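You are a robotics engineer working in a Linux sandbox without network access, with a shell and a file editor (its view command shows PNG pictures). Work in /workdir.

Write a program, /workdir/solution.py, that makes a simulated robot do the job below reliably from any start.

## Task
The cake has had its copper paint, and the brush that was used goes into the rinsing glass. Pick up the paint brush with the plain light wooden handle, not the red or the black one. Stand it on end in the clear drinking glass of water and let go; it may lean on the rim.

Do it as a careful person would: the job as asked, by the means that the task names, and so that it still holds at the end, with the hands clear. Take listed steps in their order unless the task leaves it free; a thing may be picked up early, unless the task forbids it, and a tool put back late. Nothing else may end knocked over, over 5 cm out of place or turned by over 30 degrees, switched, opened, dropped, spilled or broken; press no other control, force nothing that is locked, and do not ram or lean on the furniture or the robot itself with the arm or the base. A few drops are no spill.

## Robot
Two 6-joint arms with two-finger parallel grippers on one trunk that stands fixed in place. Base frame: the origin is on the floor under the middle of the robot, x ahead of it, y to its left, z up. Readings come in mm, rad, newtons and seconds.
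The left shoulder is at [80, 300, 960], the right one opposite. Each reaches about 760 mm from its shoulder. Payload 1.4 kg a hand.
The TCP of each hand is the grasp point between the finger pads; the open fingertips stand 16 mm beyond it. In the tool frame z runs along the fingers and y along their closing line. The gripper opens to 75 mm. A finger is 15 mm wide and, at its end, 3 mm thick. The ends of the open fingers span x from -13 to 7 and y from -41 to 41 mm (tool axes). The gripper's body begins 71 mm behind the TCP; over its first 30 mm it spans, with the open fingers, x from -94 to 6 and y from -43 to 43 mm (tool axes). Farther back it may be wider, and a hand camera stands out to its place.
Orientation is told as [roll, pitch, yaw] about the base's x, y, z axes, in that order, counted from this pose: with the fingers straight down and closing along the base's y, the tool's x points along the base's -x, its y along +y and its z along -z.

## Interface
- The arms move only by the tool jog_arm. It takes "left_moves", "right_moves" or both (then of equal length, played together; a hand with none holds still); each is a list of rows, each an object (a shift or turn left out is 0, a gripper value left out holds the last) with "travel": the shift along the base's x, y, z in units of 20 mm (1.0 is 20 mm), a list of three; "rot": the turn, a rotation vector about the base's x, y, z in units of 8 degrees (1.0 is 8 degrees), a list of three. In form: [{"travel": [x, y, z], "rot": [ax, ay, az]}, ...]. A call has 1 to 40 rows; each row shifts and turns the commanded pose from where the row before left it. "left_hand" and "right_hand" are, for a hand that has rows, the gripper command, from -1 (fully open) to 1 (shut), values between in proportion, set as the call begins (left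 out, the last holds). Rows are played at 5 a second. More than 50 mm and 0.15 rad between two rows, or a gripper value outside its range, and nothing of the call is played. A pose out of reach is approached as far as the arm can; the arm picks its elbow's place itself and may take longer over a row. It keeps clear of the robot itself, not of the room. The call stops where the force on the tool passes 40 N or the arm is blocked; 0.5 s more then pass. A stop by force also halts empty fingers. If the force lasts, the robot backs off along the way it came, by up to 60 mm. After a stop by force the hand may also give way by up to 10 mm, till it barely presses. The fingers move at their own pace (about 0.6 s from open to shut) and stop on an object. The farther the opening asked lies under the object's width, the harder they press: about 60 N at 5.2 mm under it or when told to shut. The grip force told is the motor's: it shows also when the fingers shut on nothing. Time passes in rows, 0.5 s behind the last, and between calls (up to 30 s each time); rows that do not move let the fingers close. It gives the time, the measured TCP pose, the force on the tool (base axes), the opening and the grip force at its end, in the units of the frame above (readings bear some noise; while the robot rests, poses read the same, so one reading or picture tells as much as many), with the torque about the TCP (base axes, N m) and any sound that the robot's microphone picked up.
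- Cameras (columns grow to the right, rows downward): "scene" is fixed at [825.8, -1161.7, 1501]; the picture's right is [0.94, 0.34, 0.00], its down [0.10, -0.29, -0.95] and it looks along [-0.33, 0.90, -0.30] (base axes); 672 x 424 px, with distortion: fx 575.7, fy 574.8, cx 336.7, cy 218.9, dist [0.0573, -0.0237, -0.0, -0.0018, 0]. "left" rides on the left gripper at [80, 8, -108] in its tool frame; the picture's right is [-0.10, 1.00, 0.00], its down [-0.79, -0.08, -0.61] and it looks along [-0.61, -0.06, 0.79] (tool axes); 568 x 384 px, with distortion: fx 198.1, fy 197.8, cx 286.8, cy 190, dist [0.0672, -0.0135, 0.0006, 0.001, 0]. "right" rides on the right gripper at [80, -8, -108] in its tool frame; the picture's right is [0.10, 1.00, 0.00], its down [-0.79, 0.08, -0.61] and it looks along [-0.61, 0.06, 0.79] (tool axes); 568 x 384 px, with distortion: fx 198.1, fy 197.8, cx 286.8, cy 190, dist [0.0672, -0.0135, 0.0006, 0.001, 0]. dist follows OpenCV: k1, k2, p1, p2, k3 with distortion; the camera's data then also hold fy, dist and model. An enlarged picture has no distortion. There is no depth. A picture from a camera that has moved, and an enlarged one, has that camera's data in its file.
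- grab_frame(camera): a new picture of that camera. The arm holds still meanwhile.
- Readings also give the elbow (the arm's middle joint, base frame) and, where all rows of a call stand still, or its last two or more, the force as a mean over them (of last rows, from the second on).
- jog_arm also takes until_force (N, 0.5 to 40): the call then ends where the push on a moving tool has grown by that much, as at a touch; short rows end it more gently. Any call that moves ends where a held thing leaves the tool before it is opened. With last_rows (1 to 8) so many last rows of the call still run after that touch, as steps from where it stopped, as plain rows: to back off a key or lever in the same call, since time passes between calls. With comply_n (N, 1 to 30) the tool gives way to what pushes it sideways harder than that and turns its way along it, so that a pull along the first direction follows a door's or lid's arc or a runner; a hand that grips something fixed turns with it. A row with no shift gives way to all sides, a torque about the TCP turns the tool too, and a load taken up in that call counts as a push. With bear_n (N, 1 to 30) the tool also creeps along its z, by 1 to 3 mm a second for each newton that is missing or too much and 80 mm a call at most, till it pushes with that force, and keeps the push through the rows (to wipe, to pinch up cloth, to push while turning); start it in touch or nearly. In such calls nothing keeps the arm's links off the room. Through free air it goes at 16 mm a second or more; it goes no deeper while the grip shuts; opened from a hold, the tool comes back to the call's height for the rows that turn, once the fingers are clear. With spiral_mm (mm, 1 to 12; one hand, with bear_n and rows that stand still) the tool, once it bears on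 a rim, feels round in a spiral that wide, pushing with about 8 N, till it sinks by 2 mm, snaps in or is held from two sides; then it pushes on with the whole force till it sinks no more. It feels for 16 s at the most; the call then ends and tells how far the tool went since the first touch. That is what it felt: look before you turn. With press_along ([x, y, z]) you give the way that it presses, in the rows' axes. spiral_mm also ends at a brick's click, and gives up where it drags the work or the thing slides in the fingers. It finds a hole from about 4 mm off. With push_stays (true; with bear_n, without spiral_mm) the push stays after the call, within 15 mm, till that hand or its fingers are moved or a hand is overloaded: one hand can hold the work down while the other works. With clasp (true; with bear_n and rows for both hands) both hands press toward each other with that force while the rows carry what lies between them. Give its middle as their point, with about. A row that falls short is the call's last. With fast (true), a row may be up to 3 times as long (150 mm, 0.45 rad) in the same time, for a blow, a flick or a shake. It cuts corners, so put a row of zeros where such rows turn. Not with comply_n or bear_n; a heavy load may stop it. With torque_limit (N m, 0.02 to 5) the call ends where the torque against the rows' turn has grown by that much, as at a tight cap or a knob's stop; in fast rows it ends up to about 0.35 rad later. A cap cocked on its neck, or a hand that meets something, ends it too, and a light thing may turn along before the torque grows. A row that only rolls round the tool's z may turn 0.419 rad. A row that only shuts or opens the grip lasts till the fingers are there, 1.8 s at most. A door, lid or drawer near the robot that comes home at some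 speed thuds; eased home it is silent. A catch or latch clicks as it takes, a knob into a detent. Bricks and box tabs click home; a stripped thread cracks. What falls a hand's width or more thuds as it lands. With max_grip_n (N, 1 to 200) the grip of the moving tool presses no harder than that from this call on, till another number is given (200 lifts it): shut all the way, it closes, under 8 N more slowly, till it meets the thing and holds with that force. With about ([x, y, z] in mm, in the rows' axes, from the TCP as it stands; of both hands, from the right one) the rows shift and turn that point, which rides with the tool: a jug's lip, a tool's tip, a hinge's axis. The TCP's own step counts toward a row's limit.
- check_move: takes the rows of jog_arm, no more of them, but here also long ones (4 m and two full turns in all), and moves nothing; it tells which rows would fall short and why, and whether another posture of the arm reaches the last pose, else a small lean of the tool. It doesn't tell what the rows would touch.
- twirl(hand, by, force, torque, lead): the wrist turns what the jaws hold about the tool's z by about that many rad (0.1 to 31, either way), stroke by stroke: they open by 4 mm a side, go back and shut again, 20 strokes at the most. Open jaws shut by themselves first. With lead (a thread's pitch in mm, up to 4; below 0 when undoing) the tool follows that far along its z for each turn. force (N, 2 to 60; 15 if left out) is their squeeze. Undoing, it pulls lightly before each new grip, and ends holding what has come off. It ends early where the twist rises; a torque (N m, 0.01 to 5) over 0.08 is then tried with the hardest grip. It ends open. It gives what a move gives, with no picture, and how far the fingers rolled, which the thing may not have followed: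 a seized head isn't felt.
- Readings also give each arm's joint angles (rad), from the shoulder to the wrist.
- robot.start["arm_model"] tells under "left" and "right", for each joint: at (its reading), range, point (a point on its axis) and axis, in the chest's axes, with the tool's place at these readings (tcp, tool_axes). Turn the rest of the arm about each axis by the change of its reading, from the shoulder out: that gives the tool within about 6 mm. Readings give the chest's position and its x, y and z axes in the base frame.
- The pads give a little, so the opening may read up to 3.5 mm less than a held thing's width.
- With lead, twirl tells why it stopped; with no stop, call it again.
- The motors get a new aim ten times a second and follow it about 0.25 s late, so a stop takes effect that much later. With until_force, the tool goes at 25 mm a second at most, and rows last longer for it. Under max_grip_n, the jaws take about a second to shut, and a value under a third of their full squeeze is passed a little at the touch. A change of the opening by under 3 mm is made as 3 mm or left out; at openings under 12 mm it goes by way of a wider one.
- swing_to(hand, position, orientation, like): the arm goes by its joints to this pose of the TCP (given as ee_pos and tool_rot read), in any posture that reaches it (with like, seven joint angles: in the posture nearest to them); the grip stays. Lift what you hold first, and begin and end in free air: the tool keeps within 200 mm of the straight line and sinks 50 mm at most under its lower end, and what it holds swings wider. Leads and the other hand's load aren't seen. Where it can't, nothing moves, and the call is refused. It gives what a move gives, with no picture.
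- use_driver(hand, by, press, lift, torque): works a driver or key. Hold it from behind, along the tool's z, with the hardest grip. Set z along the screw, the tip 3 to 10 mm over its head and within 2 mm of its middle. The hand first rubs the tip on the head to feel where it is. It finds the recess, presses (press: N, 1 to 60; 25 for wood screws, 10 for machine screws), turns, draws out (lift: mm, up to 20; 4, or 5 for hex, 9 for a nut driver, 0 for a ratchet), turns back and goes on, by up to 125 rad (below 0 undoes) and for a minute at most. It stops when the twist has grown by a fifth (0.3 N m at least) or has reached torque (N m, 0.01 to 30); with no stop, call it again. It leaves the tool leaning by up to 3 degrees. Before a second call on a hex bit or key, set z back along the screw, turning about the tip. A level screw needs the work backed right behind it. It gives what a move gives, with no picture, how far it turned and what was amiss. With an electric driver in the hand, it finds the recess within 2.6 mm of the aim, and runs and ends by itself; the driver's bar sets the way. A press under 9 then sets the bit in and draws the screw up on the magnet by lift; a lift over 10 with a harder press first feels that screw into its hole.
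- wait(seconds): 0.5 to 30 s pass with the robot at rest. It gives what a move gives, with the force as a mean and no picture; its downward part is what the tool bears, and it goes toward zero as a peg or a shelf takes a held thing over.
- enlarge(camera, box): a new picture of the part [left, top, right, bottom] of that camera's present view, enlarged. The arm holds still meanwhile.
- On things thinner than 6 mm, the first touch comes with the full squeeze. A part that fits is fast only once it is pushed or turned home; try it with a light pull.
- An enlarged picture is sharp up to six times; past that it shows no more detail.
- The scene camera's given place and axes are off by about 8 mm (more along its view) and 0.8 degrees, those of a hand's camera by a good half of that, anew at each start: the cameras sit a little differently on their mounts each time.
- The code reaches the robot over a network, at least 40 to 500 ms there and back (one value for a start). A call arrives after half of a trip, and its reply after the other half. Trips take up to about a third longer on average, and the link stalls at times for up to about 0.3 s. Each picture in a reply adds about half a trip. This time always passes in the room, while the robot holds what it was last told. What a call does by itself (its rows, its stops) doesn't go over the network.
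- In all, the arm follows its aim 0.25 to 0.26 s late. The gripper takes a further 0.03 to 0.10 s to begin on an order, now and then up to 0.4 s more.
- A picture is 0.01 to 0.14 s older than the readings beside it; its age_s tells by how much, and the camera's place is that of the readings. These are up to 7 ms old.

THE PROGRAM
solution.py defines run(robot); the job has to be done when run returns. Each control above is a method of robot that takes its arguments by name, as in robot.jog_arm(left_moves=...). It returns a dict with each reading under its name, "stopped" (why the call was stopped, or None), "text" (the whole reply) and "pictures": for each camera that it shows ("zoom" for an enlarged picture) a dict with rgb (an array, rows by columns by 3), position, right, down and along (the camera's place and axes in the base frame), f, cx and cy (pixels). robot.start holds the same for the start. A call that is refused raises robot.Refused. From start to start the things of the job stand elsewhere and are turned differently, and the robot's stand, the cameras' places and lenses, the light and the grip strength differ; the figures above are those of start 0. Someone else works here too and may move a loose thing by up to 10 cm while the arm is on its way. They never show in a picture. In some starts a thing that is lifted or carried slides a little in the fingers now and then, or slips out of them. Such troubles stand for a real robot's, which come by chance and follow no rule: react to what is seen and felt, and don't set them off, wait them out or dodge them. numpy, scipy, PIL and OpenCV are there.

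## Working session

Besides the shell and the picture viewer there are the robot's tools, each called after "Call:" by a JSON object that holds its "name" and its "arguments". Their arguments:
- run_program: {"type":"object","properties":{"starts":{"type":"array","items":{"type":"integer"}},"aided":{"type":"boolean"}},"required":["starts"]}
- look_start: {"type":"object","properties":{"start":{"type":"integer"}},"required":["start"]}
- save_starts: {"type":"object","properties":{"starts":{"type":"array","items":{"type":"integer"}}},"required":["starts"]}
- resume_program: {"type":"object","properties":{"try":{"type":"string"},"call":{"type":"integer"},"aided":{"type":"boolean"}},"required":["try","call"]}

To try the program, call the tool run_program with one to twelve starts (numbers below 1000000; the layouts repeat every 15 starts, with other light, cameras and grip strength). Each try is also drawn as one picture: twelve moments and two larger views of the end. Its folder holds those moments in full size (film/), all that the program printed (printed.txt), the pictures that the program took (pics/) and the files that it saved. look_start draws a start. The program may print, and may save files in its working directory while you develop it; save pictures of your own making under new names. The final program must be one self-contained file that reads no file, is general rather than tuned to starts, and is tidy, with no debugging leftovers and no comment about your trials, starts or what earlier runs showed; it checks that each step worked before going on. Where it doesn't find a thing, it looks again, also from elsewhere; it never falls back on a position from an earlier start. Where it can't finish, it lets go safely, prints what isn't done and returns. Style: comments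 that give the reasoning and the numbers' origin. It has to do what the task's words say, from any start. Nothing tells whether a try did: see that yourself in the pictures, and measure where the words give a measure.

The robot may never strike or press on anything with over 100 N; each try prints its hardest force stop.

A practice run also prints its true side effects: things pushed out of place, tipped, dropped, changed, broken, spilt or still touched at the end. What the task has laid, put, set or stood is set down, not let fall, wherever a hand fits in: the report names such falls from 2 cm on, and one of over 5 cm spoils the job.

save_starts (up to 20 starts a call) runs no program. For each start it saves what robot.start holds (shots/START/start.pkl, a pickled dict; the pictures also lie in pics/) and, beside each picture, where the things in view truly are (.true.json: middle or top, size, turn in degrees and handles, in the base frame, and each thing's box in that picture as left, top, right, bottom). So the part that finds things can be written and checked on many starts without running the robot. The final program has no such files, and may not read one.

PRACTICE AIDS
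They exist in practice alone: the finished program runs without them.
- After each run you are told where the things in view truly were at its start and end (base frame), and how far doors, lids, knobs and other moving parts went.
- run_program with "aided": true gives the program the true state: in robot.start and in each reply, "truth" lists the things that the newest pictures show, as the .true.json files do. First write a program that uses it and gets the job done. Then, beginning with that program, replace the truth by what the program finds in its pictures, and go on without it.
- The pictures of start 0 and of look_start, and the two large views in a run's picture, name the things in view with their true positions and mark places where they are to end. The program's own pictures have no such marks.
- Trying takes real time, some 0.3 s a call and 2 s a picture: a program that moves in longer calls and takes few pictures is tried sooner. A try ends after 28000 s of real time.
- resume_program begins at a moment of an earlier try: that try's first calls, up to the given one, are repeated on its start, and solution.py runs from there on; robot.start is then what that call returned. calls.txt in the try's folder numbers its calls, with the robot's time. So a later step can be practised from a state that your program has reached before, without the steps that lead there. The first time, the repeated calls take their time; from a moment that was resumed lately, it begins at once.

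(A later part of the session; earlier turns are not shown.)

View /workdir/pics/scene_0.png

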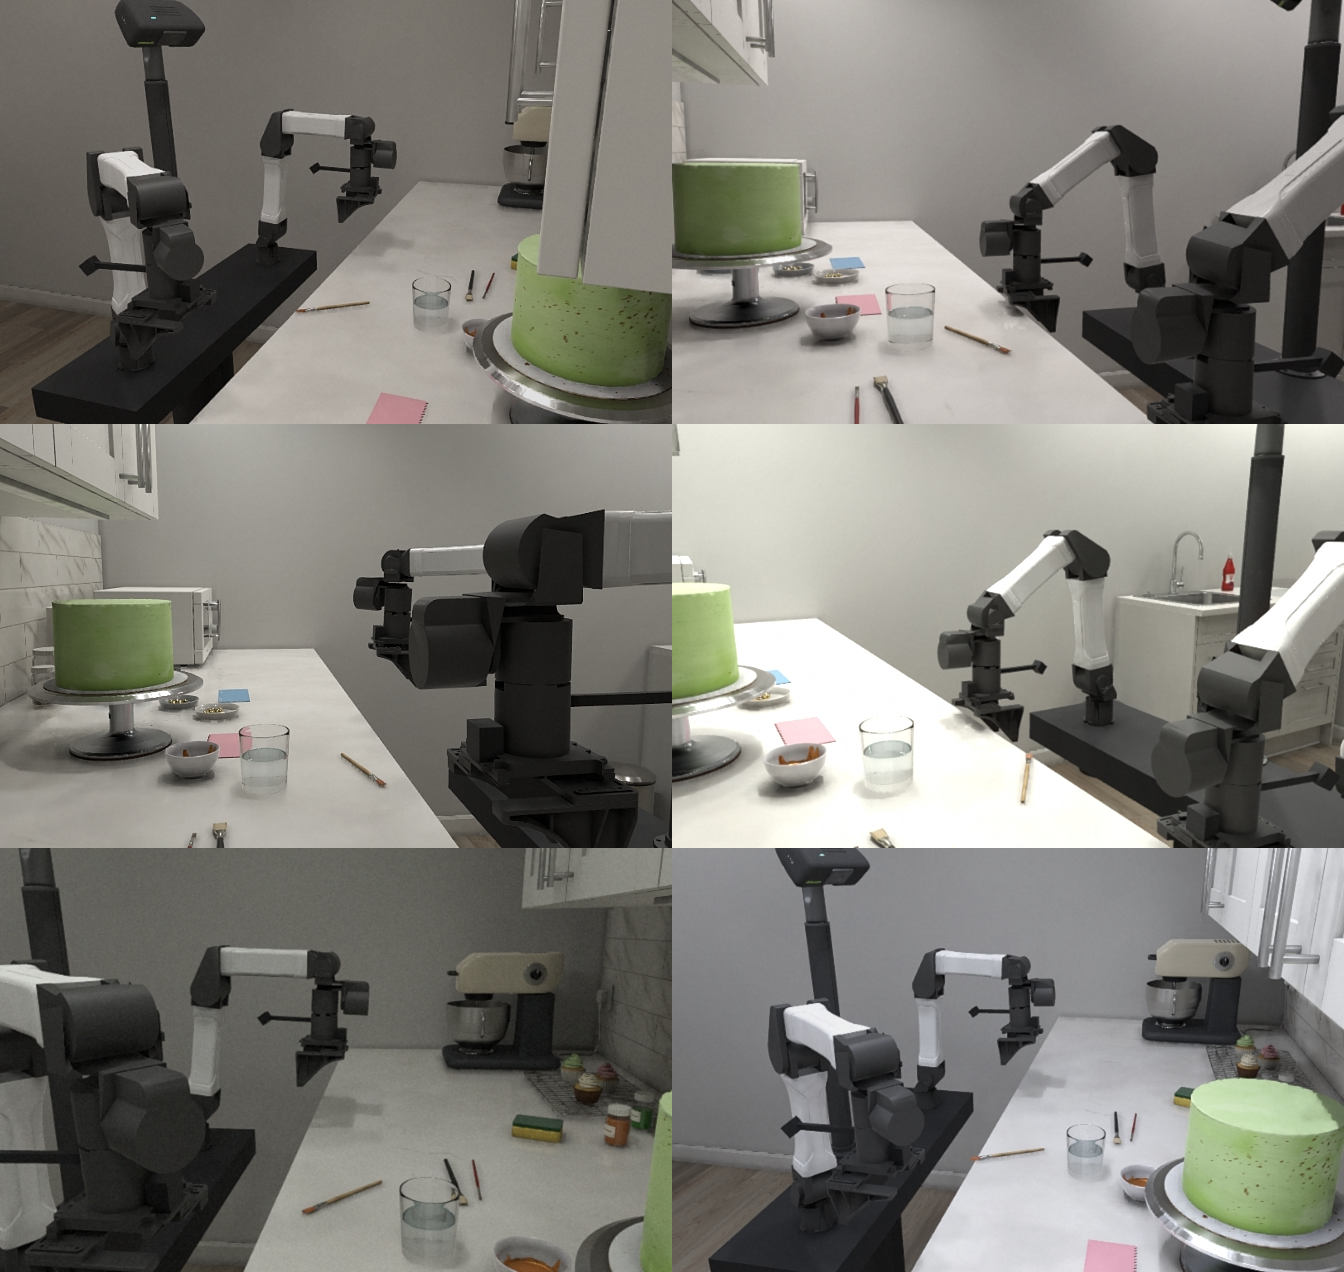

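View /workdir/pics/scene_6.png

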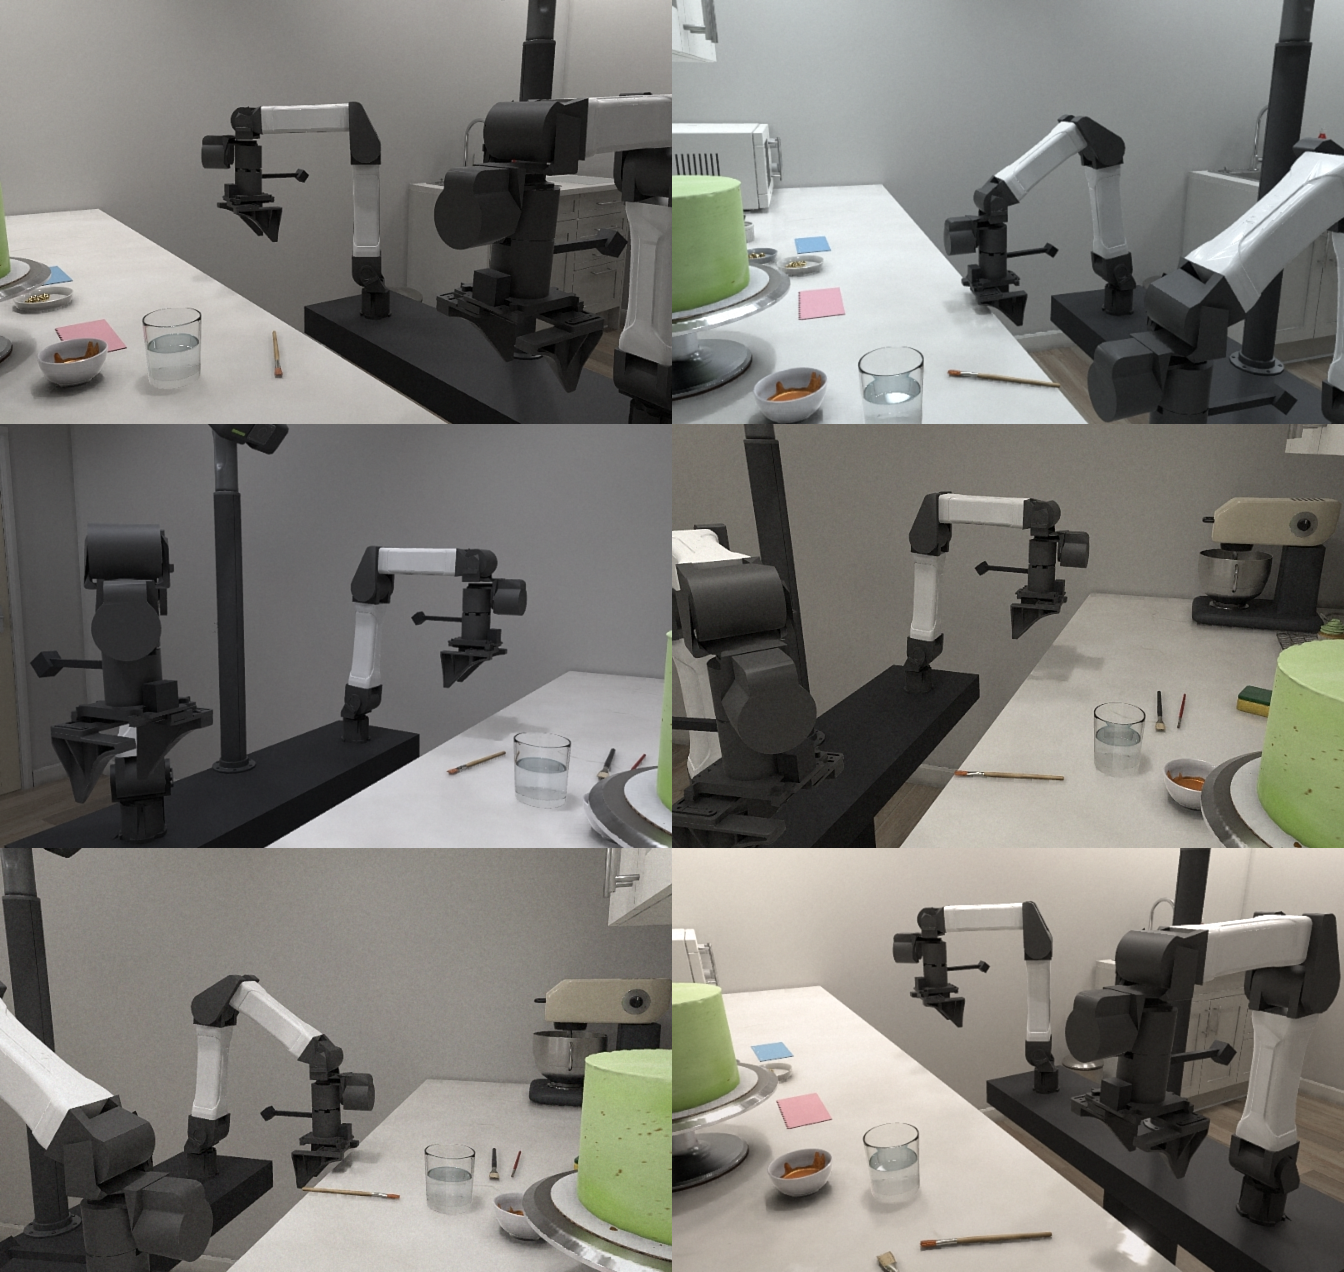

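View /workdir/pics/scene_12.png

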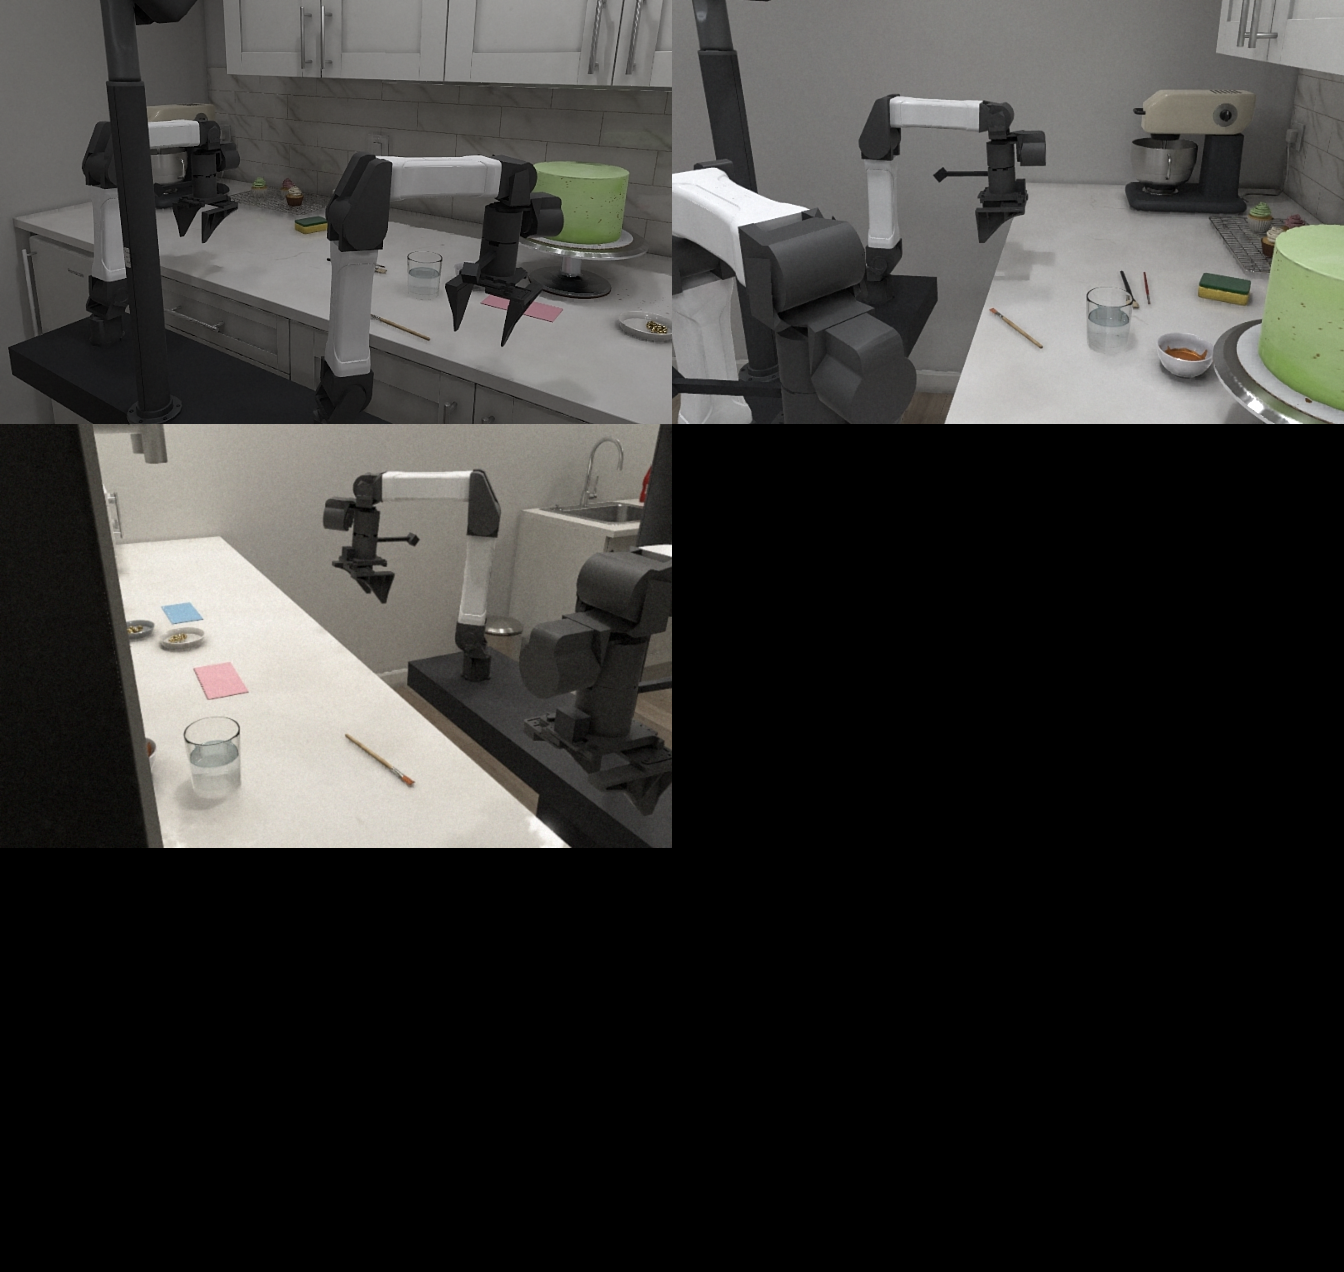

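```bash
mkdir -p /workdir/src; cd /workdir; cat > src/kin.py <<'E'
import numpy as np
from scipy.spatial.transform import Rotation as Rot

UP = np.array([0.0, 0.0, 1.0])
FINGERS_DOWN = np.diag([-1.0, 1.0, -1.0])   # tool axes at roll = pitch = yaw = 0


def unit(v):
    v = np.asarray(v, float)
    return v / np.linalg.norm(v)


def turn(axis, angle):
    """Rotation matrix about a unit axis (Rodrigues)."""
    x, y, z = axis
    k = np.array([[0.0, -z, y], [z, 0.0, -x], [-y, x, 0.0]])
    return np.eye(3) + np.sin(angle) * k + (1.0 - np.cos(angle)) * (k @ k)


def rotvec(matrix):
    return Rot.from_matrix(matrix).as_rotvec()


def tool_axes(yaw, pitch=0.0):
    """Fingers down, then raised by pitch toward the heading yaw (degrees)."""
    return turn(UP, np.radians(yaw)) @ turn((0, 1, 0), -np.radians(pitch)) @ FINGERS_DOWN


class Chain:
    """One arm's kinematics in the base frame, from robot.start["arm_model"]."""

    def __init__(self, start, hand):
        model = start["arm_model"][hand]
        origin = np.array(start["chest position"], float)
        axes = np.array(start["chest axes"], float).T
        self.used = [i for i, a in enumerate(model["axis"]) if np.linalg.norm(a) > 0.5]
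        self.zero = np.array(model["at"])[self.used]
        self.low, self.high = np.array(model["range"])[self.used].T
        self.points = [origin + axes @ model["point"][i] for i in self.used]
        self.axes = [unit(axes @ model["axis"][i]) for i in self.used]
        self.tcp = origin + axes @ model["tcp"]
        self.tool = Rot.from_matrix(axes @ np.array(model["tool_axes"]).T).as_matrix()

    def forward(self, q):
        """TCP, tool axes, and the joints' points and axes."""
        rot, shift = np.eye(3), np.zeros(3)
        points, axes = [], []
        for point, axis, angle in zip(self.points, self.axes, q - self.zero):
            points.append(rot @ point + shift)
            axes.append(rot @ axis)
            step = turn(axis, angle)
            shift = shift + rot @ (point - step @ point)
            rot = rot @ step
        return rot @ self.tcp + shift, rot @ self.tool, np.array(points), np.array(axes)

    def inverse(self, pos, rot, seed=None):
        """Joint angles for a pose (damped Newton steps), or None if it is out of range."""
        if seed is None:
            seeds = [self.guess(pos, rot)]
        else:
            seeds = [np.array(seed, float), self.guess(pos, rot)]
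        for q in seeds:
            for _ in range(40):
                p, r, points, axes = self.forward(q)
                error = np.r_[(pos - p) / 200.0, rotvec(rot @ r.T)]
                if np.abs(error).max() < 1e-3:
                    return q
                jac = np.vstack([np.cross(axes, p - points).T / 200.0, axes.T])
                step = jac.T @ np.linalg.solve(jac @ jac.T + 1e-3 * np.eye(6), error)
                step *= min(1.0, 0.5 / np.abs(step).max())
                new = np.clip(q + step, self.low, self.high)
                if np.abs(new - q).max() < 1e-4:
                    break
                q = new
        return None

    def guess(self, pos, rot):
        """A half-stretched posture that faces the wrist's place, rolled to suit."""
        wrist = pos - 130.0 * rot[:, 2] - 43.0 * rot[:, 0]
        q = np.array([0.0, 0.5, 1.6, 0.6, np.pi / 2, 0.0])
        p, _, points, axes = self.forward(q)
        now, want = p - points[0], wrist - points[0]
        q[0] = (np.arctan2(want[1], want[0]) - np.arctan2(now[1], now[0])) * axes[0][2]
        _, r, _, axes = self.forward(q)
        x, z = rot[:, 0], axes[5]
        q[5] = np.arctan2(np.cross(r[:, 0], x) @ z, r[:, 0] @ x)
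        return np.clip(q, self.low, self.high)

    def margin(self, q):
        """Distance (rad) to the nearest joint limit."""
        return min((q - self.low).min(), (self.high - q).min())
E
cat > t1.py <<'E'
import sys,pickle,json; sys.path.insert(0,'src')
from kin import *
np.set_printoptions(precision=2,suppress=True,linewidth=200)
d=pickle.load(open('shots/0/start.pkl','rb'))
C={h:Chain(d,h) for h in ('left','right')}
d1=pickle.load(open('shots/1/start.pkl','rb'))
for h in C:
    q=np.array(d1[h+'_joint angles'])[C[h].used]
    print(C[h].forward(q)[0],d1[h+'_ee_pos'])
c=C['left']
for pitch in (0,10,20,30,45,60,75,90):
    print('pitch',pitch)
    for r in (250,300,350,400,450,500,550,600,650,700,750):
        zs=[z for z in range(920,1400,10) if (q:=c.inverse(np.array([60+r,300,z]),tool_axes(0,pitch))) is not None]
        print('  r',r,(min(zs),max(zs)) if zs else None,end='')
    print()
for s in range(15):
    T={t['name']:t for t in json.load(open(f'shots/{s}/pics/000_scene.true.json'))['things']}
    b=T['wooden paint brush'];g=np.array(T['rinsing glass']['centre'])
    a=np.radians(b['yaw']);u=np.array([np.cos(a),np.sin(a),0]);p=np.array(b['centre'])-35*u;p[2]=930
    out=[]
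    for h in C:
        for tilt in (0,15):
            q=C[h].inverse(p,tool_axes(b['yaw']+180,-tilt))
            q2=C[h].inverse(p+[0,0,60],tool_axes(b['yaw']+180,-tilt))
            out.append(f"{h[0]}{tilt}:"+('----' if q is None else f'{C[h].margin(q):.2f}')+'/'+('----' if q2 is None else f'{C[h].margin(q2):.2f}'))
        v=g-C[h].points[0]; yaw=np.degrees(np.arctan2(v[1],v[0]))
        for z in (1060,1170):
            q=C[h].inverse(np.r_[g[:2],z],tool_axes(yaw,90))
            out.append('P'+('----' if q is None else f'{C[h].margin(q):.2f}'))
        out.append('  |  ')
    print(s,b['centre'],b['yaw'],g,' '.join(out))
E
time python3 t1.py
```

```text
[305.67 301.97 884.47] [305.5, 301.8, 884.6]
[ 306.72 -302.24  884.38] [306.7, -302.4, 884.4]
pitch 0
  r 250 (920, 1030)  r 300 (920, 1020)  r 350 (920, 1000)  r 400 (920, 960)  r 450 None  r 500 None  r 550 None  r 600 None  r 650 None  r 700 None  r 750 None
pitch 10
  r 250 (920, 1070)  r 300 (920, 1060)  r 350 (920, 1050)  r 400 (920, 1020)  r 450 (920, 980)  r 500 None  r 550 None  r 600 None  r 650 None  r 700 None  r 750 None
pitch 20
  r 250 (920, 1110)  r 300 (920, 1110)  r 350 (920, 1100)  r 400 (920, 1080)  r 450 (920, 1050)  r 500 (920, 990)  r 550 None  r 600 None  r 650 None  r 700 None  r 750 None
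pitch 30
  r 250 (920, 1150)  r 300 (920, 1160)  r 350 (920, 1150)  r 400 (920, 1130)  r 450 (920, 1100)  r 500 (920, 1050)  r 550 (920, 980)  r 600 None  r 650 None  r 700 None  r 750 None
pitch 45
  r 250 (920, 1230)  r 300 (920, 1230)  r 350 (920, 1220)  r 400 (920, 1210)  r 450 (920, 1180)  r 500 (920, 1140)  r 550 (920, 1090)  r 600 (920, 1020)  r 650 None  r 700 None  r 750 None
pitch 60
  r 250 (920, 1300)  r 300 (920, 1300)  r 350 (920, 1290)  r 400 (920, 1280)  r 450 (920, 1250)  r 500 (920, 1220)  r 550 (920, 1180)  r 600 (920, 1130)  r 650 (920, 1060)  r 700 (920, 950)  r 750 None
pitch 75
  r 250 (940, 1370)  r 300 (920, 1360)  r 350 (920, 1360)  r 400 (920, 1340)  r 450 (920, 1320)  r 500 (920, 1300)  r 550 (920, 1260)  r 600 (920, 1220)  r 650 (920, 1170)  r 700 (920, 1090)  r 750 (920, 940)
pitch 90
  r 250 (1010, 1390)  r 300 (1000, 1390)  r 350 (940, 1390)  r 400 (930, 1390)  r 450 (920, 1390)  r 500 (920, 1370)  r 550 (920, 1340)  r 600 (920, 1300)  r 650 (920, 1250)  r 700 (920, 1180)  r 750 (920, 1080)
0 [406.0, -35.0, 918.0] -146.0 [620. -50. 960.] l0:----/---- l15:----/---- P1.02 P1.02   |   r0:----/---- r15:----/---- P0.92 P1.33   |  
1 [508.0, -132.0, 918.0] 114.0 [ 610. -134.  960.] l0:----/---- l15:----/---- P1.12 P0.56   |   r0:----/---- r15:----/---- P0.86 P1.28   |  
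2 [396.0, -237.0, 918.0] 105.0 [ 560. -170.  960.] l0:----/---- l15:----/---- P1.09 P0.77   |   r0:0.36/0.12 r15:0.29/0.05 P0.81 P1.22   |  
3 [428.0, -11.0, 918.0] -124.0 [ 610. -110.  960.] l0:----/---- l15:----/---- P1.09 P0.77   |   r0:----/---- r15:----/---- P0.87 P1.29   |  
4 [439.0, -31.0, 918.0] -134.0 [ 560. -190.  960.] l0:----/---- l15:----/---- P1.12 P0.57   |   r0:----/---- r15:----/---- P0.81 P1.20   |  
5 [395.0, -45.0, 918.0] -152.0 [560. -89. 960.] l0:----/---- l15:----/---- P0.96 P1.22   |   r0:----/---- r15:----/---- P0.83 P1.26   |  
6 [395.0, -126.0, 918.0] 65.0 [ 560. -123.  960.] l0:----/---- l15:----/---- P1.01 P1.07   |   r0:----/---- r15:----/---- P0.82 P1.26   |  
7 [431.0, 20.0, 918.0] -32.0 [610.  81. 960.] l0:----/---- l15:----/---- P0.89 P1.30   |   r0:0.04/---- r15:0.16/---- P1.04 P0.95   |  
8 [427.0, 147.0, 918.0] -104.0 [560.  33. 960.] l0:0.30/0.06 l15:0.31/0.07 P0.85 P1.28   |   r0:----/---- r15:----/---- P0.90 P1.32   |  
9 [416.0, -93.0, 918.0] -168.0 [560.  -8. 960.] l0:----/---- l15:----/---- P0.88 P1.30   |   r0:----/---- r15:----/---- P0.87 P1.29   |  
10 [433.0, 154.0, 918.0] 5.0 [610. 162. 960.] l0:----/---- l15:----/---- P0.85 P1.28   |   r0:----/---- r15:----/---- P0.96 P----   |  
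11 [488.0, 211.0, 918.0] -24.0 [560.  30. 960.] l0:----/---- l15:----/---- P0.85 P1.28   |   r0:----/---- r15:----/---- P0.90 P1.31   |  
12 [372.0, -237.0, 918.0] 82.0 [ 560. -193.  960.] l0:----/---- l15:----/---- P1.11 P0.53   |   r0:0.40/0.17 r15:0.46/0.23 P0.81 P1.20   |  
13 [398.0, 88.0, 918.0] 129.0 [560.  61. 960.] l0:0.02/---- l15:----/---- P0.84 P1.27   |   r0:----/---- r15:----/---- P0.93 P1.33   |  
14 [463.0, -21.0, 918.0] 102.0 [709. -50. 960.] l0:----/---- l15:----/---- P0.73 P----   |   r0:0.08/---- r15:0.24/---- P1.12 P0.65   |  
real	0m23.772s
user	0m23.705s
sys	0m0.104s
```

```bash
cd /workdir; cat > src/exp1.py <<'E'
import pickle
np.set_printoptions(precision=2,suppress=True,linewidth=200)
LOG=[]
def pose(r,h):
    a=r[h+'_tool_rot']
    return np.array(r[h+'_ee_pos']),Rot.from_euler('xyz',a).as_matrix()@FINGERS_DOWN
def run(robot):
    C={h:Chain(robot.start,h) for h in ('left','right')}
    cmd={h:pose(robot.start,h) for h in C}
    def rows(h,p,R,n):
        p0,R0=cmd[h]; cmd[h]=(np.array(p,float),R)
        return [dict(travel=list((p-p0)/n/20),rot=list(rotvec(R@R0.T)/n/np.radians(8))) for _ in range(n)]
    def show(tag,r):
        LOG.append((tag,r,dict(cmd)))
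        print(tag,r['t'],r['stopped'],list(r.get('pictures',{})))
        for h in C:
            if h+'_ee_pos' in r:
                p,R=pose(r,h)
                print('   ',h,p,'err',p-cmd[h][0],np.degrees(rotvec(R@cmd[h][1].T)),'F',r[h+'_contact_force'],r[h+'_opening'])
    def go(tag,n=10,**k):
        a={}
        for h in C:
            if h in k:
                p,R=k.pop(h); a[h+'_moves']=rows(h,np.array(p,float),R,n)
        r=robot.jog_arm(**a,**k); show(tag,r); return r
    show('start',robot.start)
    r=go('up',left=(np.r_[cmd['left'][0][:2],1030],cmd['left'][1]),right=(np.r_[cmd['right'][0][:2],1030],cmd['right'][1]))
    print(r['text'])
    r=go('survey',n=12,left=((340,200,1170),tool_axes(-25,38)),right=((340,-200,1170),tool_axes(25,38)),left_hand=1,right_hand=1)
    r=robot.wait(seconds=1); show('wait',r)
    for c in ('left','right','scene'):
        r=robot.grab_frame(camera=c); LOG.append((c,r,None))
    print(r['text'],list(r))
    r=robot.enlarge(camera='left',box=[100,0,484,220]); LOG.append(('z',r,None)); print(r['text'],{a:(b if a!='rgb' else b.shape) for a,b in r['pictures']['zoom'].items()})
    r=robot.enlarge(camera='right',box=[0,0,568,384]); LOG.append(('z',r,None)); print(r['text'],{a:(b if a!='rgb' else b.shape) for a,b in r['pictures']['zoom'].items()})
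    r=robot.enlarge(camera='scene',box=[200,200,500,400]); LOG.append(('z',r,None)); print(r['text'],{a:(b if a!='rgb' else b.shape) for a,b in r['pictures']['zoom'].items()})
    for i in range(3):
        r=go('nul',n=2,left=cmd['left'])
    # touch test with the left hand, on free counter
    r=go('over',n=14,left=((440,330,980),tool_axes(0,0)),left_hand=0.2)
    r=robot.wait(seconds=1); show('wait',r)
    for c in ('left','scene'):
        r=robot.grab_frame(camera=c); LOG.append((c,r,None))
    for i in range(16):
        r=go('down',n=2,left=(cmd['left'][0]-[0,0,4],cmd['left'][1]))
        if r['left_contact_force'][2]>22 or r['stopped']: break
    r=robot.grab_frame(camera='left'); LOG.append((c,r,None))
    r=go('up',n=6,left=((440,330,980),tool_axes(0,0)))
    r=go('until',n=14,left=((440,330,910),tool_axes(0,0)),until_force=6)
    print(r['text'])
    r=robot.wait(seconds=1); show('wait',r)
    r=go('nul',n=2,left=cmd['left'])
    r=go('up',n=6,left=((440,330,940),tool_axes(0,0)))
    pickle.dump(LOG,open('log.pkl','wb'))
E
cat src/kin.py src/exp1.py > solution.py
```

```text
(no output)
```

Call:
{"name": "run_program", "arguments": {"starts": [1], "aided": true}}

```text
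start 1: the program ran to its end; ended at 46 s after 38 calls; force stops 0; side effects: none; picture: runs/003_start1/film.png
truly, at the start (base frame, mm): wooden paint brush middle [508.0, -132.0, 918.0], turned 114.0 degrees; rinsing glass middle [610.0, -134.0, 960.0], turned -90.0 degrees; wooden paint brush bristles middle [473.0, -54.0, 918.0], turned to 0.3 degrees (shut 0.0, open 55.0); top tool cabinet drawer middle [602.0, 335.0, 779.0], slid to 0.0 (shut 0.0, open 475.0); pink icing comb middle [680.0, -400.0, 915.0], turned -90.0 degrees; second tool cabinet drawer middle [602.0, 335.0, 635.0], slid to 0.0 (shut 0.0, open 475.0); left base cupboard door middle [404.0, -192.0, 510.0], turned to 0.0 degrees (shut 0.0, open 108.0); wide black brush middle [664.0, 105.0, 919.0], turned -86.0 degrees; small paint bowl middle [728.0, -204.0, 937.0], turned -90.0 degrees; fine red brush middle [706.0, 114.0, 917.0], turned -93.0 degrees
truly, at the end (base frame, mm): wooden paint brush middle [508.0, -132.0, 918.0], turned 114.0 degrees; rinsing glass middle [610.0, -134.0, 960.0], turned -90.0 degrees; top tool cabinet drawer middle [602.0, 335.0, 779.0], slid to 0.0 (shut 0.0, open 475.0); wooden paint brush bristles middle [473.0, -54.0, 918.0], turned to 0.3 degrees (shut 0.0, open 55.0); wide black brush middle [664.0, 105.0, 919.0], turned -86.0 degrees; fine red brush middle [706.0, 114.0, 917.0], turned -93.0 degrees; second tool cabinet drawer middle [602.0, 335.0, 635.0], slid to 0.0 (shut 0.0, open 475.0); wide black brush bristles middle [670.0, 15.0, 920.0], turned to 0.4 degrees (shut 0.0, open 55.0); fine red brush bristles middle [702.0, 32.0, 917.0], turned to 0.3 degrees (shut 0.0, open 55.0); sponge middle [860.0, 335.0, 930.0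]
truly, parts that move: wooden paint brush bristles turns from 0 (shut) to 55 (open) degrees: 0.3 at the start, 0.3 to 0.3 on the way, 0.3 at the end; top tool cabinet drawer slides from 0 (shut) to 475 (open) mm: 0 at the start, 0 to 0 on the way, 0 at the end; second tool cabinet drawer slides from 0 (shut) to 475 (open) mm: 0 at the start, 0 to 0 on the way, 0 at the end; left base cupboard door turns from 0 (shut) to 108 (open) degrees: 0 at the start, 0 to 0 on the way, 0 at the end; wide black brush bristles turns from 0 (shut) to 55 (open) degrees: 0.4 at the start, 0.4 to 0.4 on the way, 0.4 at the end; fine red brush bristles turns from 0 (shut) to 55 (open) degrees: 0.3 at the start, 0.3 to 0.3 on the way, 0.3 at the end
0.12 -0.4  -0.29] F [8.0, -0.3, 6.5] 30.1
    right [ 339.3 -200.7 1170.3] err [-0.7 -0.7  0.3] [ 0.05  0.22 -0.49] F [-0.5, -0.5, -2.4] 0.0
down 38.0 None []
    left [440.  329.2 929.5] err [ 0.  -0.8 13.5] [-0.12 -0.8  -0.34] F [7.8, 0.3, 9.7] 30.1
    right [ 339.3 -200.7 1170.3] err [-0.7 -0.7  0.3] [ 0.05  0.22 -0.49] F [-0.9, -1.2, -2.4] 0.0
up 40.4 None []
    left [438.9 328.4 981.6] err [-1.1 -1.6  1.6] [-0.06 -0.4  -0.29] F [-10.9, -0.9, -3.9] 30.1
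    right [ 339.3 -200.6 1170.4] err [-0.7 -0.6  0.4] [ 0.05  0.22 -0.49] F [-1.0, -0.9, -2.8] 0.0
until 41.6 stopped in row 2 (left hand): the force on the tool changed by as much as was asked; the commanded pose now lies on the row's line, as far along as the tool got []
    left [439.4 328.3 982.9] err [-0.6 -1.7 72.9] [-0.12 -0.46 -0.4 ] F [-5.9, -1.0, -2.8] 30.1
    right [ 339.4 -200.9 1170.4] err [-0.6 -0.9  0.4] [ 0.13  0.26 -0.53] F [0.1, -0.4, -0.1] 0.0
t: 41.6
left_ee_pos: [439.4, 328.3, 982.9]
left_tool_rot: [-0.002, -0.008, -0.007]
left_contact_force: [-5.9, -1.0, -2.8]
left_wrist_torque: [0.04, -0.05, -0.03]
left_opening: 30.1
left_finger_force: 0.1
left_joint angles: [-0.068, 0.628, 0.0, 0.984, 1.522, 1.567, -0.073]
left_elbow: [235.0, 312.0, 1173.9]
right_ee_pos: [339.4, -200.9, 1170.4]
right_tool_rot: [0.005, -0.66, 0.424]
right_contact_force: [0.1, -0.4, -0.1]
right_wrist_torque: [0.04, 0.0, -0.03]
right_opening: 0.0
right_finger_force: 43.6
right_joint angles: [0.312, -0.101, 0.0, 1.201, 1.386, 1.497, -0.087]
right_elbow: [53.9, -302.0, 1223.0]
left joints allow a turn about the tool's z of: [1.92, -2.094]
chest position: [-0.2, -0.1, 960.0]
chest axes: [[1.0, 0.0, 0.0], [0.0, 1.0, 0.0], [0.0, 0.0, 1.0]]
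stopped in row 2 (left hand): the force on the tool changed by as much as was asked; the commanded pose now lies on the row's line, as far along as the tool got
wait 43.4 None []
    left [439.8 328.8 983.1] err [-0.2 -1.2 73.1] [-0.12 -0.4  -0.23] F [-5.7, -0.5, -2.1] 30.1
    right [ 339.4 -200.9 1170.4] err [-0.6 -0.9  0.4] [ 0.13  0.26 -0.53] F [0.3, 0.5, 0.0] 0.0
nul 44.5 None []
    left [439.8 328.8 983.1] err [-0.2 -1.2 73.1] [-0.12 -0.4  -0.23] F [-5.9, -0.9, -2.7] 30.1
    right [ 339.4 -200.9 1170.4] err [-0.6 -0.9  0.4] [ 0.13  0.26 -0.53] F [-0.4, -0.4, -0.7] 0.0
up 45.7 None []
    left [438.6 328.8 985.1] err [-1.4 -1.2 45.1] [-0.12 -0.29 -0.23] F [-4.3, -0.5, -2.0] 30.1
    right [ 339.4 -200.9 1170.4] err [-0.6 -0.9  0.4] [ 0.13  0.26 -0.53] F [0.0, -0.8, -0.4] 0.0
```

```bash
cd /workdir; ls runs/003_start1 runs/003_start1/pics; head -c 9000 runs/003_start1/printed.txt | grep -v "^    right" | cut -c1-700 | grep -v "^right_\|^chest\|^left_" ; grep -A1 "^down" runs/003_start1/printed.txt | grep left
```

```text
runs/003_start1:
calls.txt
film
film.png
log.pkl
pics
printed.txt
solution.py

runs/003_start1/pics:
000_left.json
000_left.png
000_right.json
000_right.png
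000_scene.json
000_scene.png
005_left.json
005_left.png
006_right.json
006_right.png
007_scene.json
007_scene.png
008_zoom.json
008_zoom.png
009_zoom.json
009_zoom.png
010_zoom.json
010_zoom.png
017_left.json
017_left.png
018_scene.json
018_scene.png
038_left.json
038_left.png
start 0.0 None ['scene', 'right', 'left']
    left [305.5 301.8 884.6] err [0. 0. 0.] [0. 0. 0.] F [0.1, 0.9, 0.9] 75.1
up 2.7 None []
    left [ 303.6  302.  1028.1] err [-1.9  0.2 -1.9] [0.   0.11 0.  ] F [-6.0, -0.3, -3.7] 75.1
t: 2.7
left joints allow a turn about the tool's z of: [2.094, -2.094]
right joints allow a turn about the tool's z of: [2.094, -2.094]
survey 5.9 None []
    left [ 339.5  201.4 1165. ] err [-0.5  1.4 -5. ] [0.18 1.38 0.68] F [0.1, 1.0, -1.7] 0.0
wait 7.6 None []
    left [ 339.5  201.3 1165.1] err [-0.5  1.3 -4.9] [0.13 1.28 0.68] F [-0.1, 0.6, -1.7] 0.0
taken ['stopped', 'text', 'taken', 'truth', 'pictures']
1.55 times; it has an f, cx and cy of its own {'position': array([ 225.7,  261.4, 1203.1]), 'right': array([0.48, 0.88, 0.05]), 'down': array([ 0.21, -0.17,  0.96]), 'along': array([ 0.85, -0.45, -0.27]), 'f': 307.3, 'cx': 277.4, 'cy': 288.6, 'age_s': 0.03, 'rgb': (383, 568, 3)}
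1.04 times; it has an f, cx and cy of its own {'position': array([ 225.5, -261.1, 1205.6]), 'right': array([-0.48,  0.87, -0.05]), 'down': array([0.2 , 0.17, 0.96]), 'along': array([ 0.85,  0.45, -0.26]), 'f': 206.6, 'cx': 287.4, 'cy': 189.8, 'age_s': 0.015, 'rgb': (383, 568, 3)}
2.12 times; it has an f, cx and cy of its own {'position': array([ 735.1,  789.9, 1230.6]), 'right': array([-0.96,  0.29,  0.  ]), 'down': array([ 0.03,  0.1 , -0.99]), 'along': array([-0.29, -0.95, -0.11]), 'f': 1219.8, 'cx': 307.7, 'cy': 40.0, 'age_s': 0.022, 'rgb': (422, 672, 3)}
nul 11.0 None []
    left [ 339.5  201.2 1165.3] err [-0.5  1.2 -4.7] [0.13 1.28 0.57] F [0.3, 1.2, -0.7] 0.0
nul 12.2 None []
    left [ 339.5  201.2 1165.4] err [-0.5  1.2 -4.6] [0.13 1.28 0.57] F [0.4, 0.4, -2.2] 0.0
nul 13.3 None []
    left [ 339.5  201.1 1165.5] err [-0.5  1.1 -4.5] [0.13 1.28 0.57] F [0.7, 1.0, -2.2] 0.0
over 16.9 None []
    left [438.7 328.6 981.5] err [-1.3 -1.4  1.5] [-0.12 -0.4  -0.63] F [0.8, -0.6, 0.2] 30.1
wait 18.7 None []
    left [438.7 328.8 981.4] err [-1.3 -1.2  1.4] [-0.12 -0.4  -0.63] F [-2.8, 0.1, -0.8] 30.1
down 20.6 None []
    left [440.3 328.1 980.4] err [ 0.3 -1.9  4.4] [-0.12 -0.69 -0.63] F [4.9, 0.6, 2.9] 30.1
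down 21.8 None []
    left [439.7 328.9 974.6] err [-0.3 -1.1  2.6] [-0.12 -0.4  -0.52] F [3.9, -0.2, 2.5] 30.1
down 22.9 None []
    left [439.5 328.6 969. ] err [-0.5 -1.4  1. ] [-0.12 -0.11 -0.52] F [2.9, 0.9, 1.6] 30.1
down 24.1 None []
    left [440.  328.9 965.3] err [ 0.  -1.1  1.3] [-0.12 -0.11 -0.52] F [4.1, 0.5, 2.0] 30.1
down 25.2 None []
    left [440.1 329.3 960.6] err [ 0.1 -0.7  0.6] [-0.23  0.   -0.4 ] F [5.8, -1.1, 1.9] 30.1
down 26.4 None []
    left [440.5 328.8 956.1] err [ 0.5 -1.2  0.1] [-0.23  0.   -0.4 ] F [3.0, -1.5, 1.4] 30.1
down 27.5 None []
    left [441.  328.9 952.9] err [ 1.  -1.1  0.9] [-0.11 -0.11 -0.4 ] F [2.6, -0.1, 1.7] 30.1
down 28.7 None []
    left [440.4 328.9 946.8] err [ 0.4 -1.1 -1.2] [-0.17  0.23 -0.29] F [2.6, -0.7, 1.3] 30.1
down 29.8 None []
    left [440.1 328.8 943. ] err [ 0.1 -1.2 -1. ] [-0.17  0.29 -0.29] F [3.7, 0.3, 1.6] 30.1
down 31.0 None []
    left [440.6 328.9 939.1] err [ 0.6 -1.1 -0.9] [-0.17  0.23 -0.29] F [4.9, 0.1, 1.7] 30.1
down 32.1 None []
    left [440.7 328.8 934.9] err [ 0.7 -1.2 -1.1] [-0.17  0.29 -0.29] F [2.0, -0.2, 1.4] 30.1
down 33.3 None []
    left [440.1 329.2 930.8] err [ 0.1 -0.8 -1.2] [-0.17  0.29 -0.29] F [7.8, 0.3, 1.7] 30.1
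down 34.5 None []
    left [440.1 328.8 930. ] err [ 0.1 -1.2  2. ] [-0.17  0.12 -0.29] F [1.3, 1.8, 2.4] 30.1
down 35.6 None []
    left [440.1 329.2 929.9] err [ 0.1 -0.8  5.9] [-0.12 -0.29 -0.34] F [6.0, 0.9, 5.1] 30.1
down 36.8 None []
    left [440.1 329.1 929.8] err [ 0.1 -0.9  9.8] [-0.12 -0.4  -0.29] F [8.0, -0.3, 6.5] 30.1
down 38.0 None []
    left [440.  329.2 929.5] err [ 0.  -0.8 13.5] [-0.12 -0.8  -0.34] F [7.8, 0.3, 9.7] 30.1
up 40.4 None []
    left [438.9 328.4 981.6] err [-1.1 -1.6  1.6] [-0.06 -0.4  -0.29] F [-10.9, -0.9, -3.9] 30.1
until 41.6 stopped in row 2 (left hand): the force on the tool changed by as much as was asked; the commanded pose now lies on the row's line, as far along as the tool got []
    left [439.4 328.3 982.9] err [-0.6 -1.7 72.9] [-0.12 -0.46 -0.4 ] F [-5.9, -1.0, -2.8] 30.1
t: 41.6
left joints allow a turn about the tool's z of: [1.92, -2.094]
stopped in row 2 (left hand): the force on the tool changed by as much as was asked; the commanded pose now lies on the row's line, as far along as the tool got
wait 43.4 None []
    left [439.8 328.8 983.1] err [-0.2 -1.2 73.1] [-0.12 -0.4  -0.23] F [-5.7, -0.5, -2.1] 30.1
nul 44.5 None []
    left [439.8 328.8 983.1] err [-0.2 -1.2 73.1] [-0.12 -0.4  -0.23] F [-5.9, -0.9, -2.7] 30.1
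up 45.7 None []
    left [438.6 328.8 985.1] err [-1.4 -1.2 45.1] [-0.1
    left [440.3 328.1 980.4] err [ 0.3 -1.9  4.4] [-0.12 -0.69 -0.63] F [4.9, 0.6, 2.9] 30.1
    left [439.7 328.9 974.6] err [-0.3 -1.1  2.6] [-0.12 -0.4  -0.52] F [3.9, -0.2, 2.5] 30.1
    left [439.5 328.6 969. ] err [-0.5 -1.4  1. ] [-0.12 -0.11 -0.52] F [2.9, 0.9, 1.6] 30.1
    left [440.  328.9 965.3] err [ 0.  -1.1  1.3] [-0.12 -0.11 -0.52] F [4.1, 0.5, 2.0] 30.1
    left [440.1 329.3 960.6] err [ 0.1 -0.7  0.6] [-0.23  0.   -0.4 ] F [5.8, -1.1, 1.9] 30.1
    left [440.5 328.8 956.1] err [ 0.5 -1.2  0.1] [-0.23  0.   -0.4 ] F [3.0, -1.5, 1.4] 30.1
    left [441.  328.9 952.9] err [ 1.  -1.1  0.9] [-0.11 -0.11 -0.4 ] F [2.6, -0.1, 1.7] 30.1
    left [440.4 328.9 946.8] err [ 0.4 -1.1 -1.2] [-0.17  0.23 -0.29] F [2.6, -0.7, 1.3] 30.1
    left [440.1 328.8 943. ] err [ 0.1 -1.2 -1. ] [-0.17  0.29 -0.29] F [3.7, 0.3, 1.6] 30.1
    left [440.6 328.9 939.1] err [ 0.6 -1.1 -0.9] [-0.17  0.23 -0.29] F [4.9, 0.1, 1.7] 30.1
    left [440.7 328.8 934.9] err [ 0.7 -1.2 -1.1] [-0.17  0.29 -0.29] F [2.0, -0.2, 1.4] 30.1
    left [440.1 329.2 930.8] err [ 0.1 -0.8 -1.2] [-0.17  0.29 -0.29] F [7.8, 0.3, 1.7] 30.1
    left [440.1 328.8 930. ] err [ 0.1 -1.2  2. ] [-0.17  0.12 -0.29] F [1.3, 1.8, 2.4] 30.1
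    left [440.1 329.2 929.9] err [ 0.1 -0.8  5.9] [-0.12 -0.29 -0.34] F [6.0, 0.9, 5.1] 30.1
    left [440.1 329.1 929.8] err [ 0.1 -0.9  9.8] [-0.12 -0.4  -0.29] F [8.0, -0.3, 6.5] 30.1
    left [440.  329.2 929.5] err [ 0.  -0.8 13.5] [-0.12 -0.8  -0.34] F [7.8, 0.3, 9.7] 30.1
```

View /workdir/runs/003_start1/film.png

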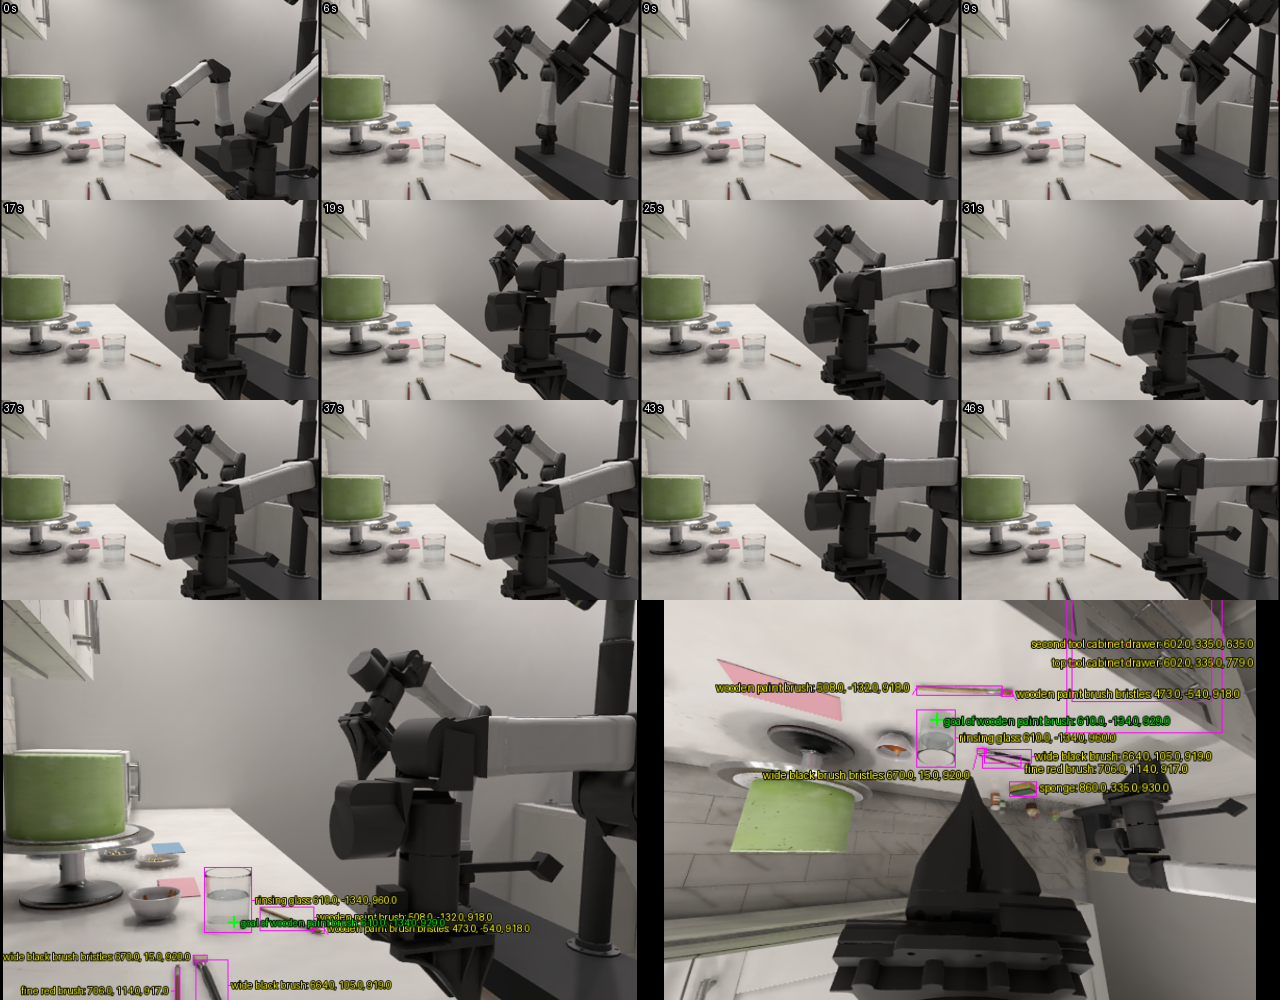

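```bash
cd /workdir; cat > src/cam.py <<'E'


class View:
    """A picture with its camera's pose and lens."""

    def __init__(self, picture):
        self.rgb = np.asarray(picture["rgb"])
        self.height, self.width = self.rgb.shape[:2]
        self.position = np.array(picture["position"], float)
        axes = np.array([picture["right"], picture["down"], picture["along"]], float).T
        self.axes = Rot.from_matrix(axes).as_matrix()
        self.f = np.array([picture["f"], picture.get("fy") or picture["f"]], float)
        self.centre = np.array([picture["cx"], picture["cy"]], float)
        dist = picture.get("dist")
        self.dist = np.zeros(5) if dist is None else np.array(dist, float)

    def project(self, points):
        """Pixels of base-frame points; far outside the picture for those behind the lens."""
        local = (np.asarray(points, float) - self.position) @ self.axes
        depth = np.maximum(local[..., 2], 1e-3)
        x, y = local[..., 0] / depth, local[..., 1] / depth
        r2 = np.minimum(x * x + y * y, 4.0)   # the lens polynomial folds back beyond the corners
        k1, k2, p1, p2, k3 = self.dist
        gain = 1.0 + r2 * (k1 + r2 * (k2 + r2 * k3))
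        u = x * gain + 2 * p1 * x * y + p2 * (r2 + 2 * x * x)
        v = y * gain + 2 * p2 * x * y + p1 * (r2 + 2 * y * y)
        pixels = np.stack([u, v], -1) * self.f + self.centre
        return np.where(local[..., 2:] > 10.0, np.clip(pixels, -9999.0, 9999.0), -9999.0)

    def rays(self, pixels):
        """Unit directions (base frame) through the pixels."""
        pixels = np.asarray(pixels, float)
        flat = ((pixels - self.centre) / self.f).reshape(-1, 1, 2)
        flat = cv2.undistortPoints(flat, np.eye(3), self.dist).reshape(-1, 2)
        rays = np.c_[flat, np.ones(len(flat))] @ self.axes.T
        rays /= np.linalg.norm(rays, axis=1, keepdims=True)
        return rays.reshape(pixels.shape[:-1] + (3,))

    def on_level(self, pixels, z):
        """Where the pixels' rays meet the level plane at height z."""
        rays = self.rays(pixels)
        return self.position + rays * ((z - self.position[2]) / rays[..., 2:])
E
sed -i 's/^import numpy as np/import cv2\nimport numpy as np/' src/kin.py
cat > dev.py <<'E'
import pickle,json,glob,os
exec(open('/workdir/src/kin.py').read()+open('/workdir/src/cam.py').read())
np.set_printoptions(precision=2,suppress=True,linewidth=200)
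def load(png):
    d=json.load(open(png[:-4]+'.json')); d['rgb']=cv2.imread(png)[...,::-1].copy(); return View(d)
def grid(ims,n,out,size=None):
    if size: ims=[cv2.resize(i,size,interpolation=cv2.INTER_AREA) for i in ims]
    H=max(i.shape[0] for i in ims);W=max(i.shape[1] for i in ims)
    ims=[np.pad(i,((0,H-i.shape[0]),(0,W-i.shape[1]),(0,0))) for i in ims]
    while len(ims)%n: ims.append(np.zeros_like(ims[0]))
    cv2.imwrite(out,np.vstack([np.hstack(ims[i:i+n]) for i in range(0,len(ims),n)])[...,::-1])
def circle(c,r,z,n=60):
    a=np.linspace(0,2*np.pi,n); return np.c_[c[0]+r*np.cos(a),c[1]+r*np.sin(a),np.full(n,z)]
def draw(im,v,P,col=(255,0,255),s=1):
    p=(v.project(P)+0.5)*s-0.5
    cv2.polylines(im,[np.round(p*16).astype(np.int32)],False,col,1,cv2.LINE_AA,4)
E
cat > t2.py <<'E'
from dev import *
ims=[]
L=pickle.load(open('runs/003_start1/log.pkl','rb'))
for f in ['005_left','006_right','008_zoom','010_zoom','017_left','018_scene']:
    v=load(f'runs/003_start1/pics/{f}.png'); im=v.rgb.copy()
    draw(im,v,circle((610,-134),40,1006)); draw(im,v,circle((610,-134),36,914))
    u=np.array([np.cos(np.radians(114)),np.sin(np.radians(114)),0])
    draw(im,v,np.array([508,-132,918])+np.outer([-75,97],u))
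    if 'scene' in f:
        c=load('runs/003_start1/pics/017_left.png').position; print(c)
        draw(im,v,np.array([c,[438.7,328.8,981.4]]))
    ims.append(im)
grid(ims,2,'pics/a.png')
E
python3 t2.py
```

```text
[ 358.1  337.5 1087.8]
```

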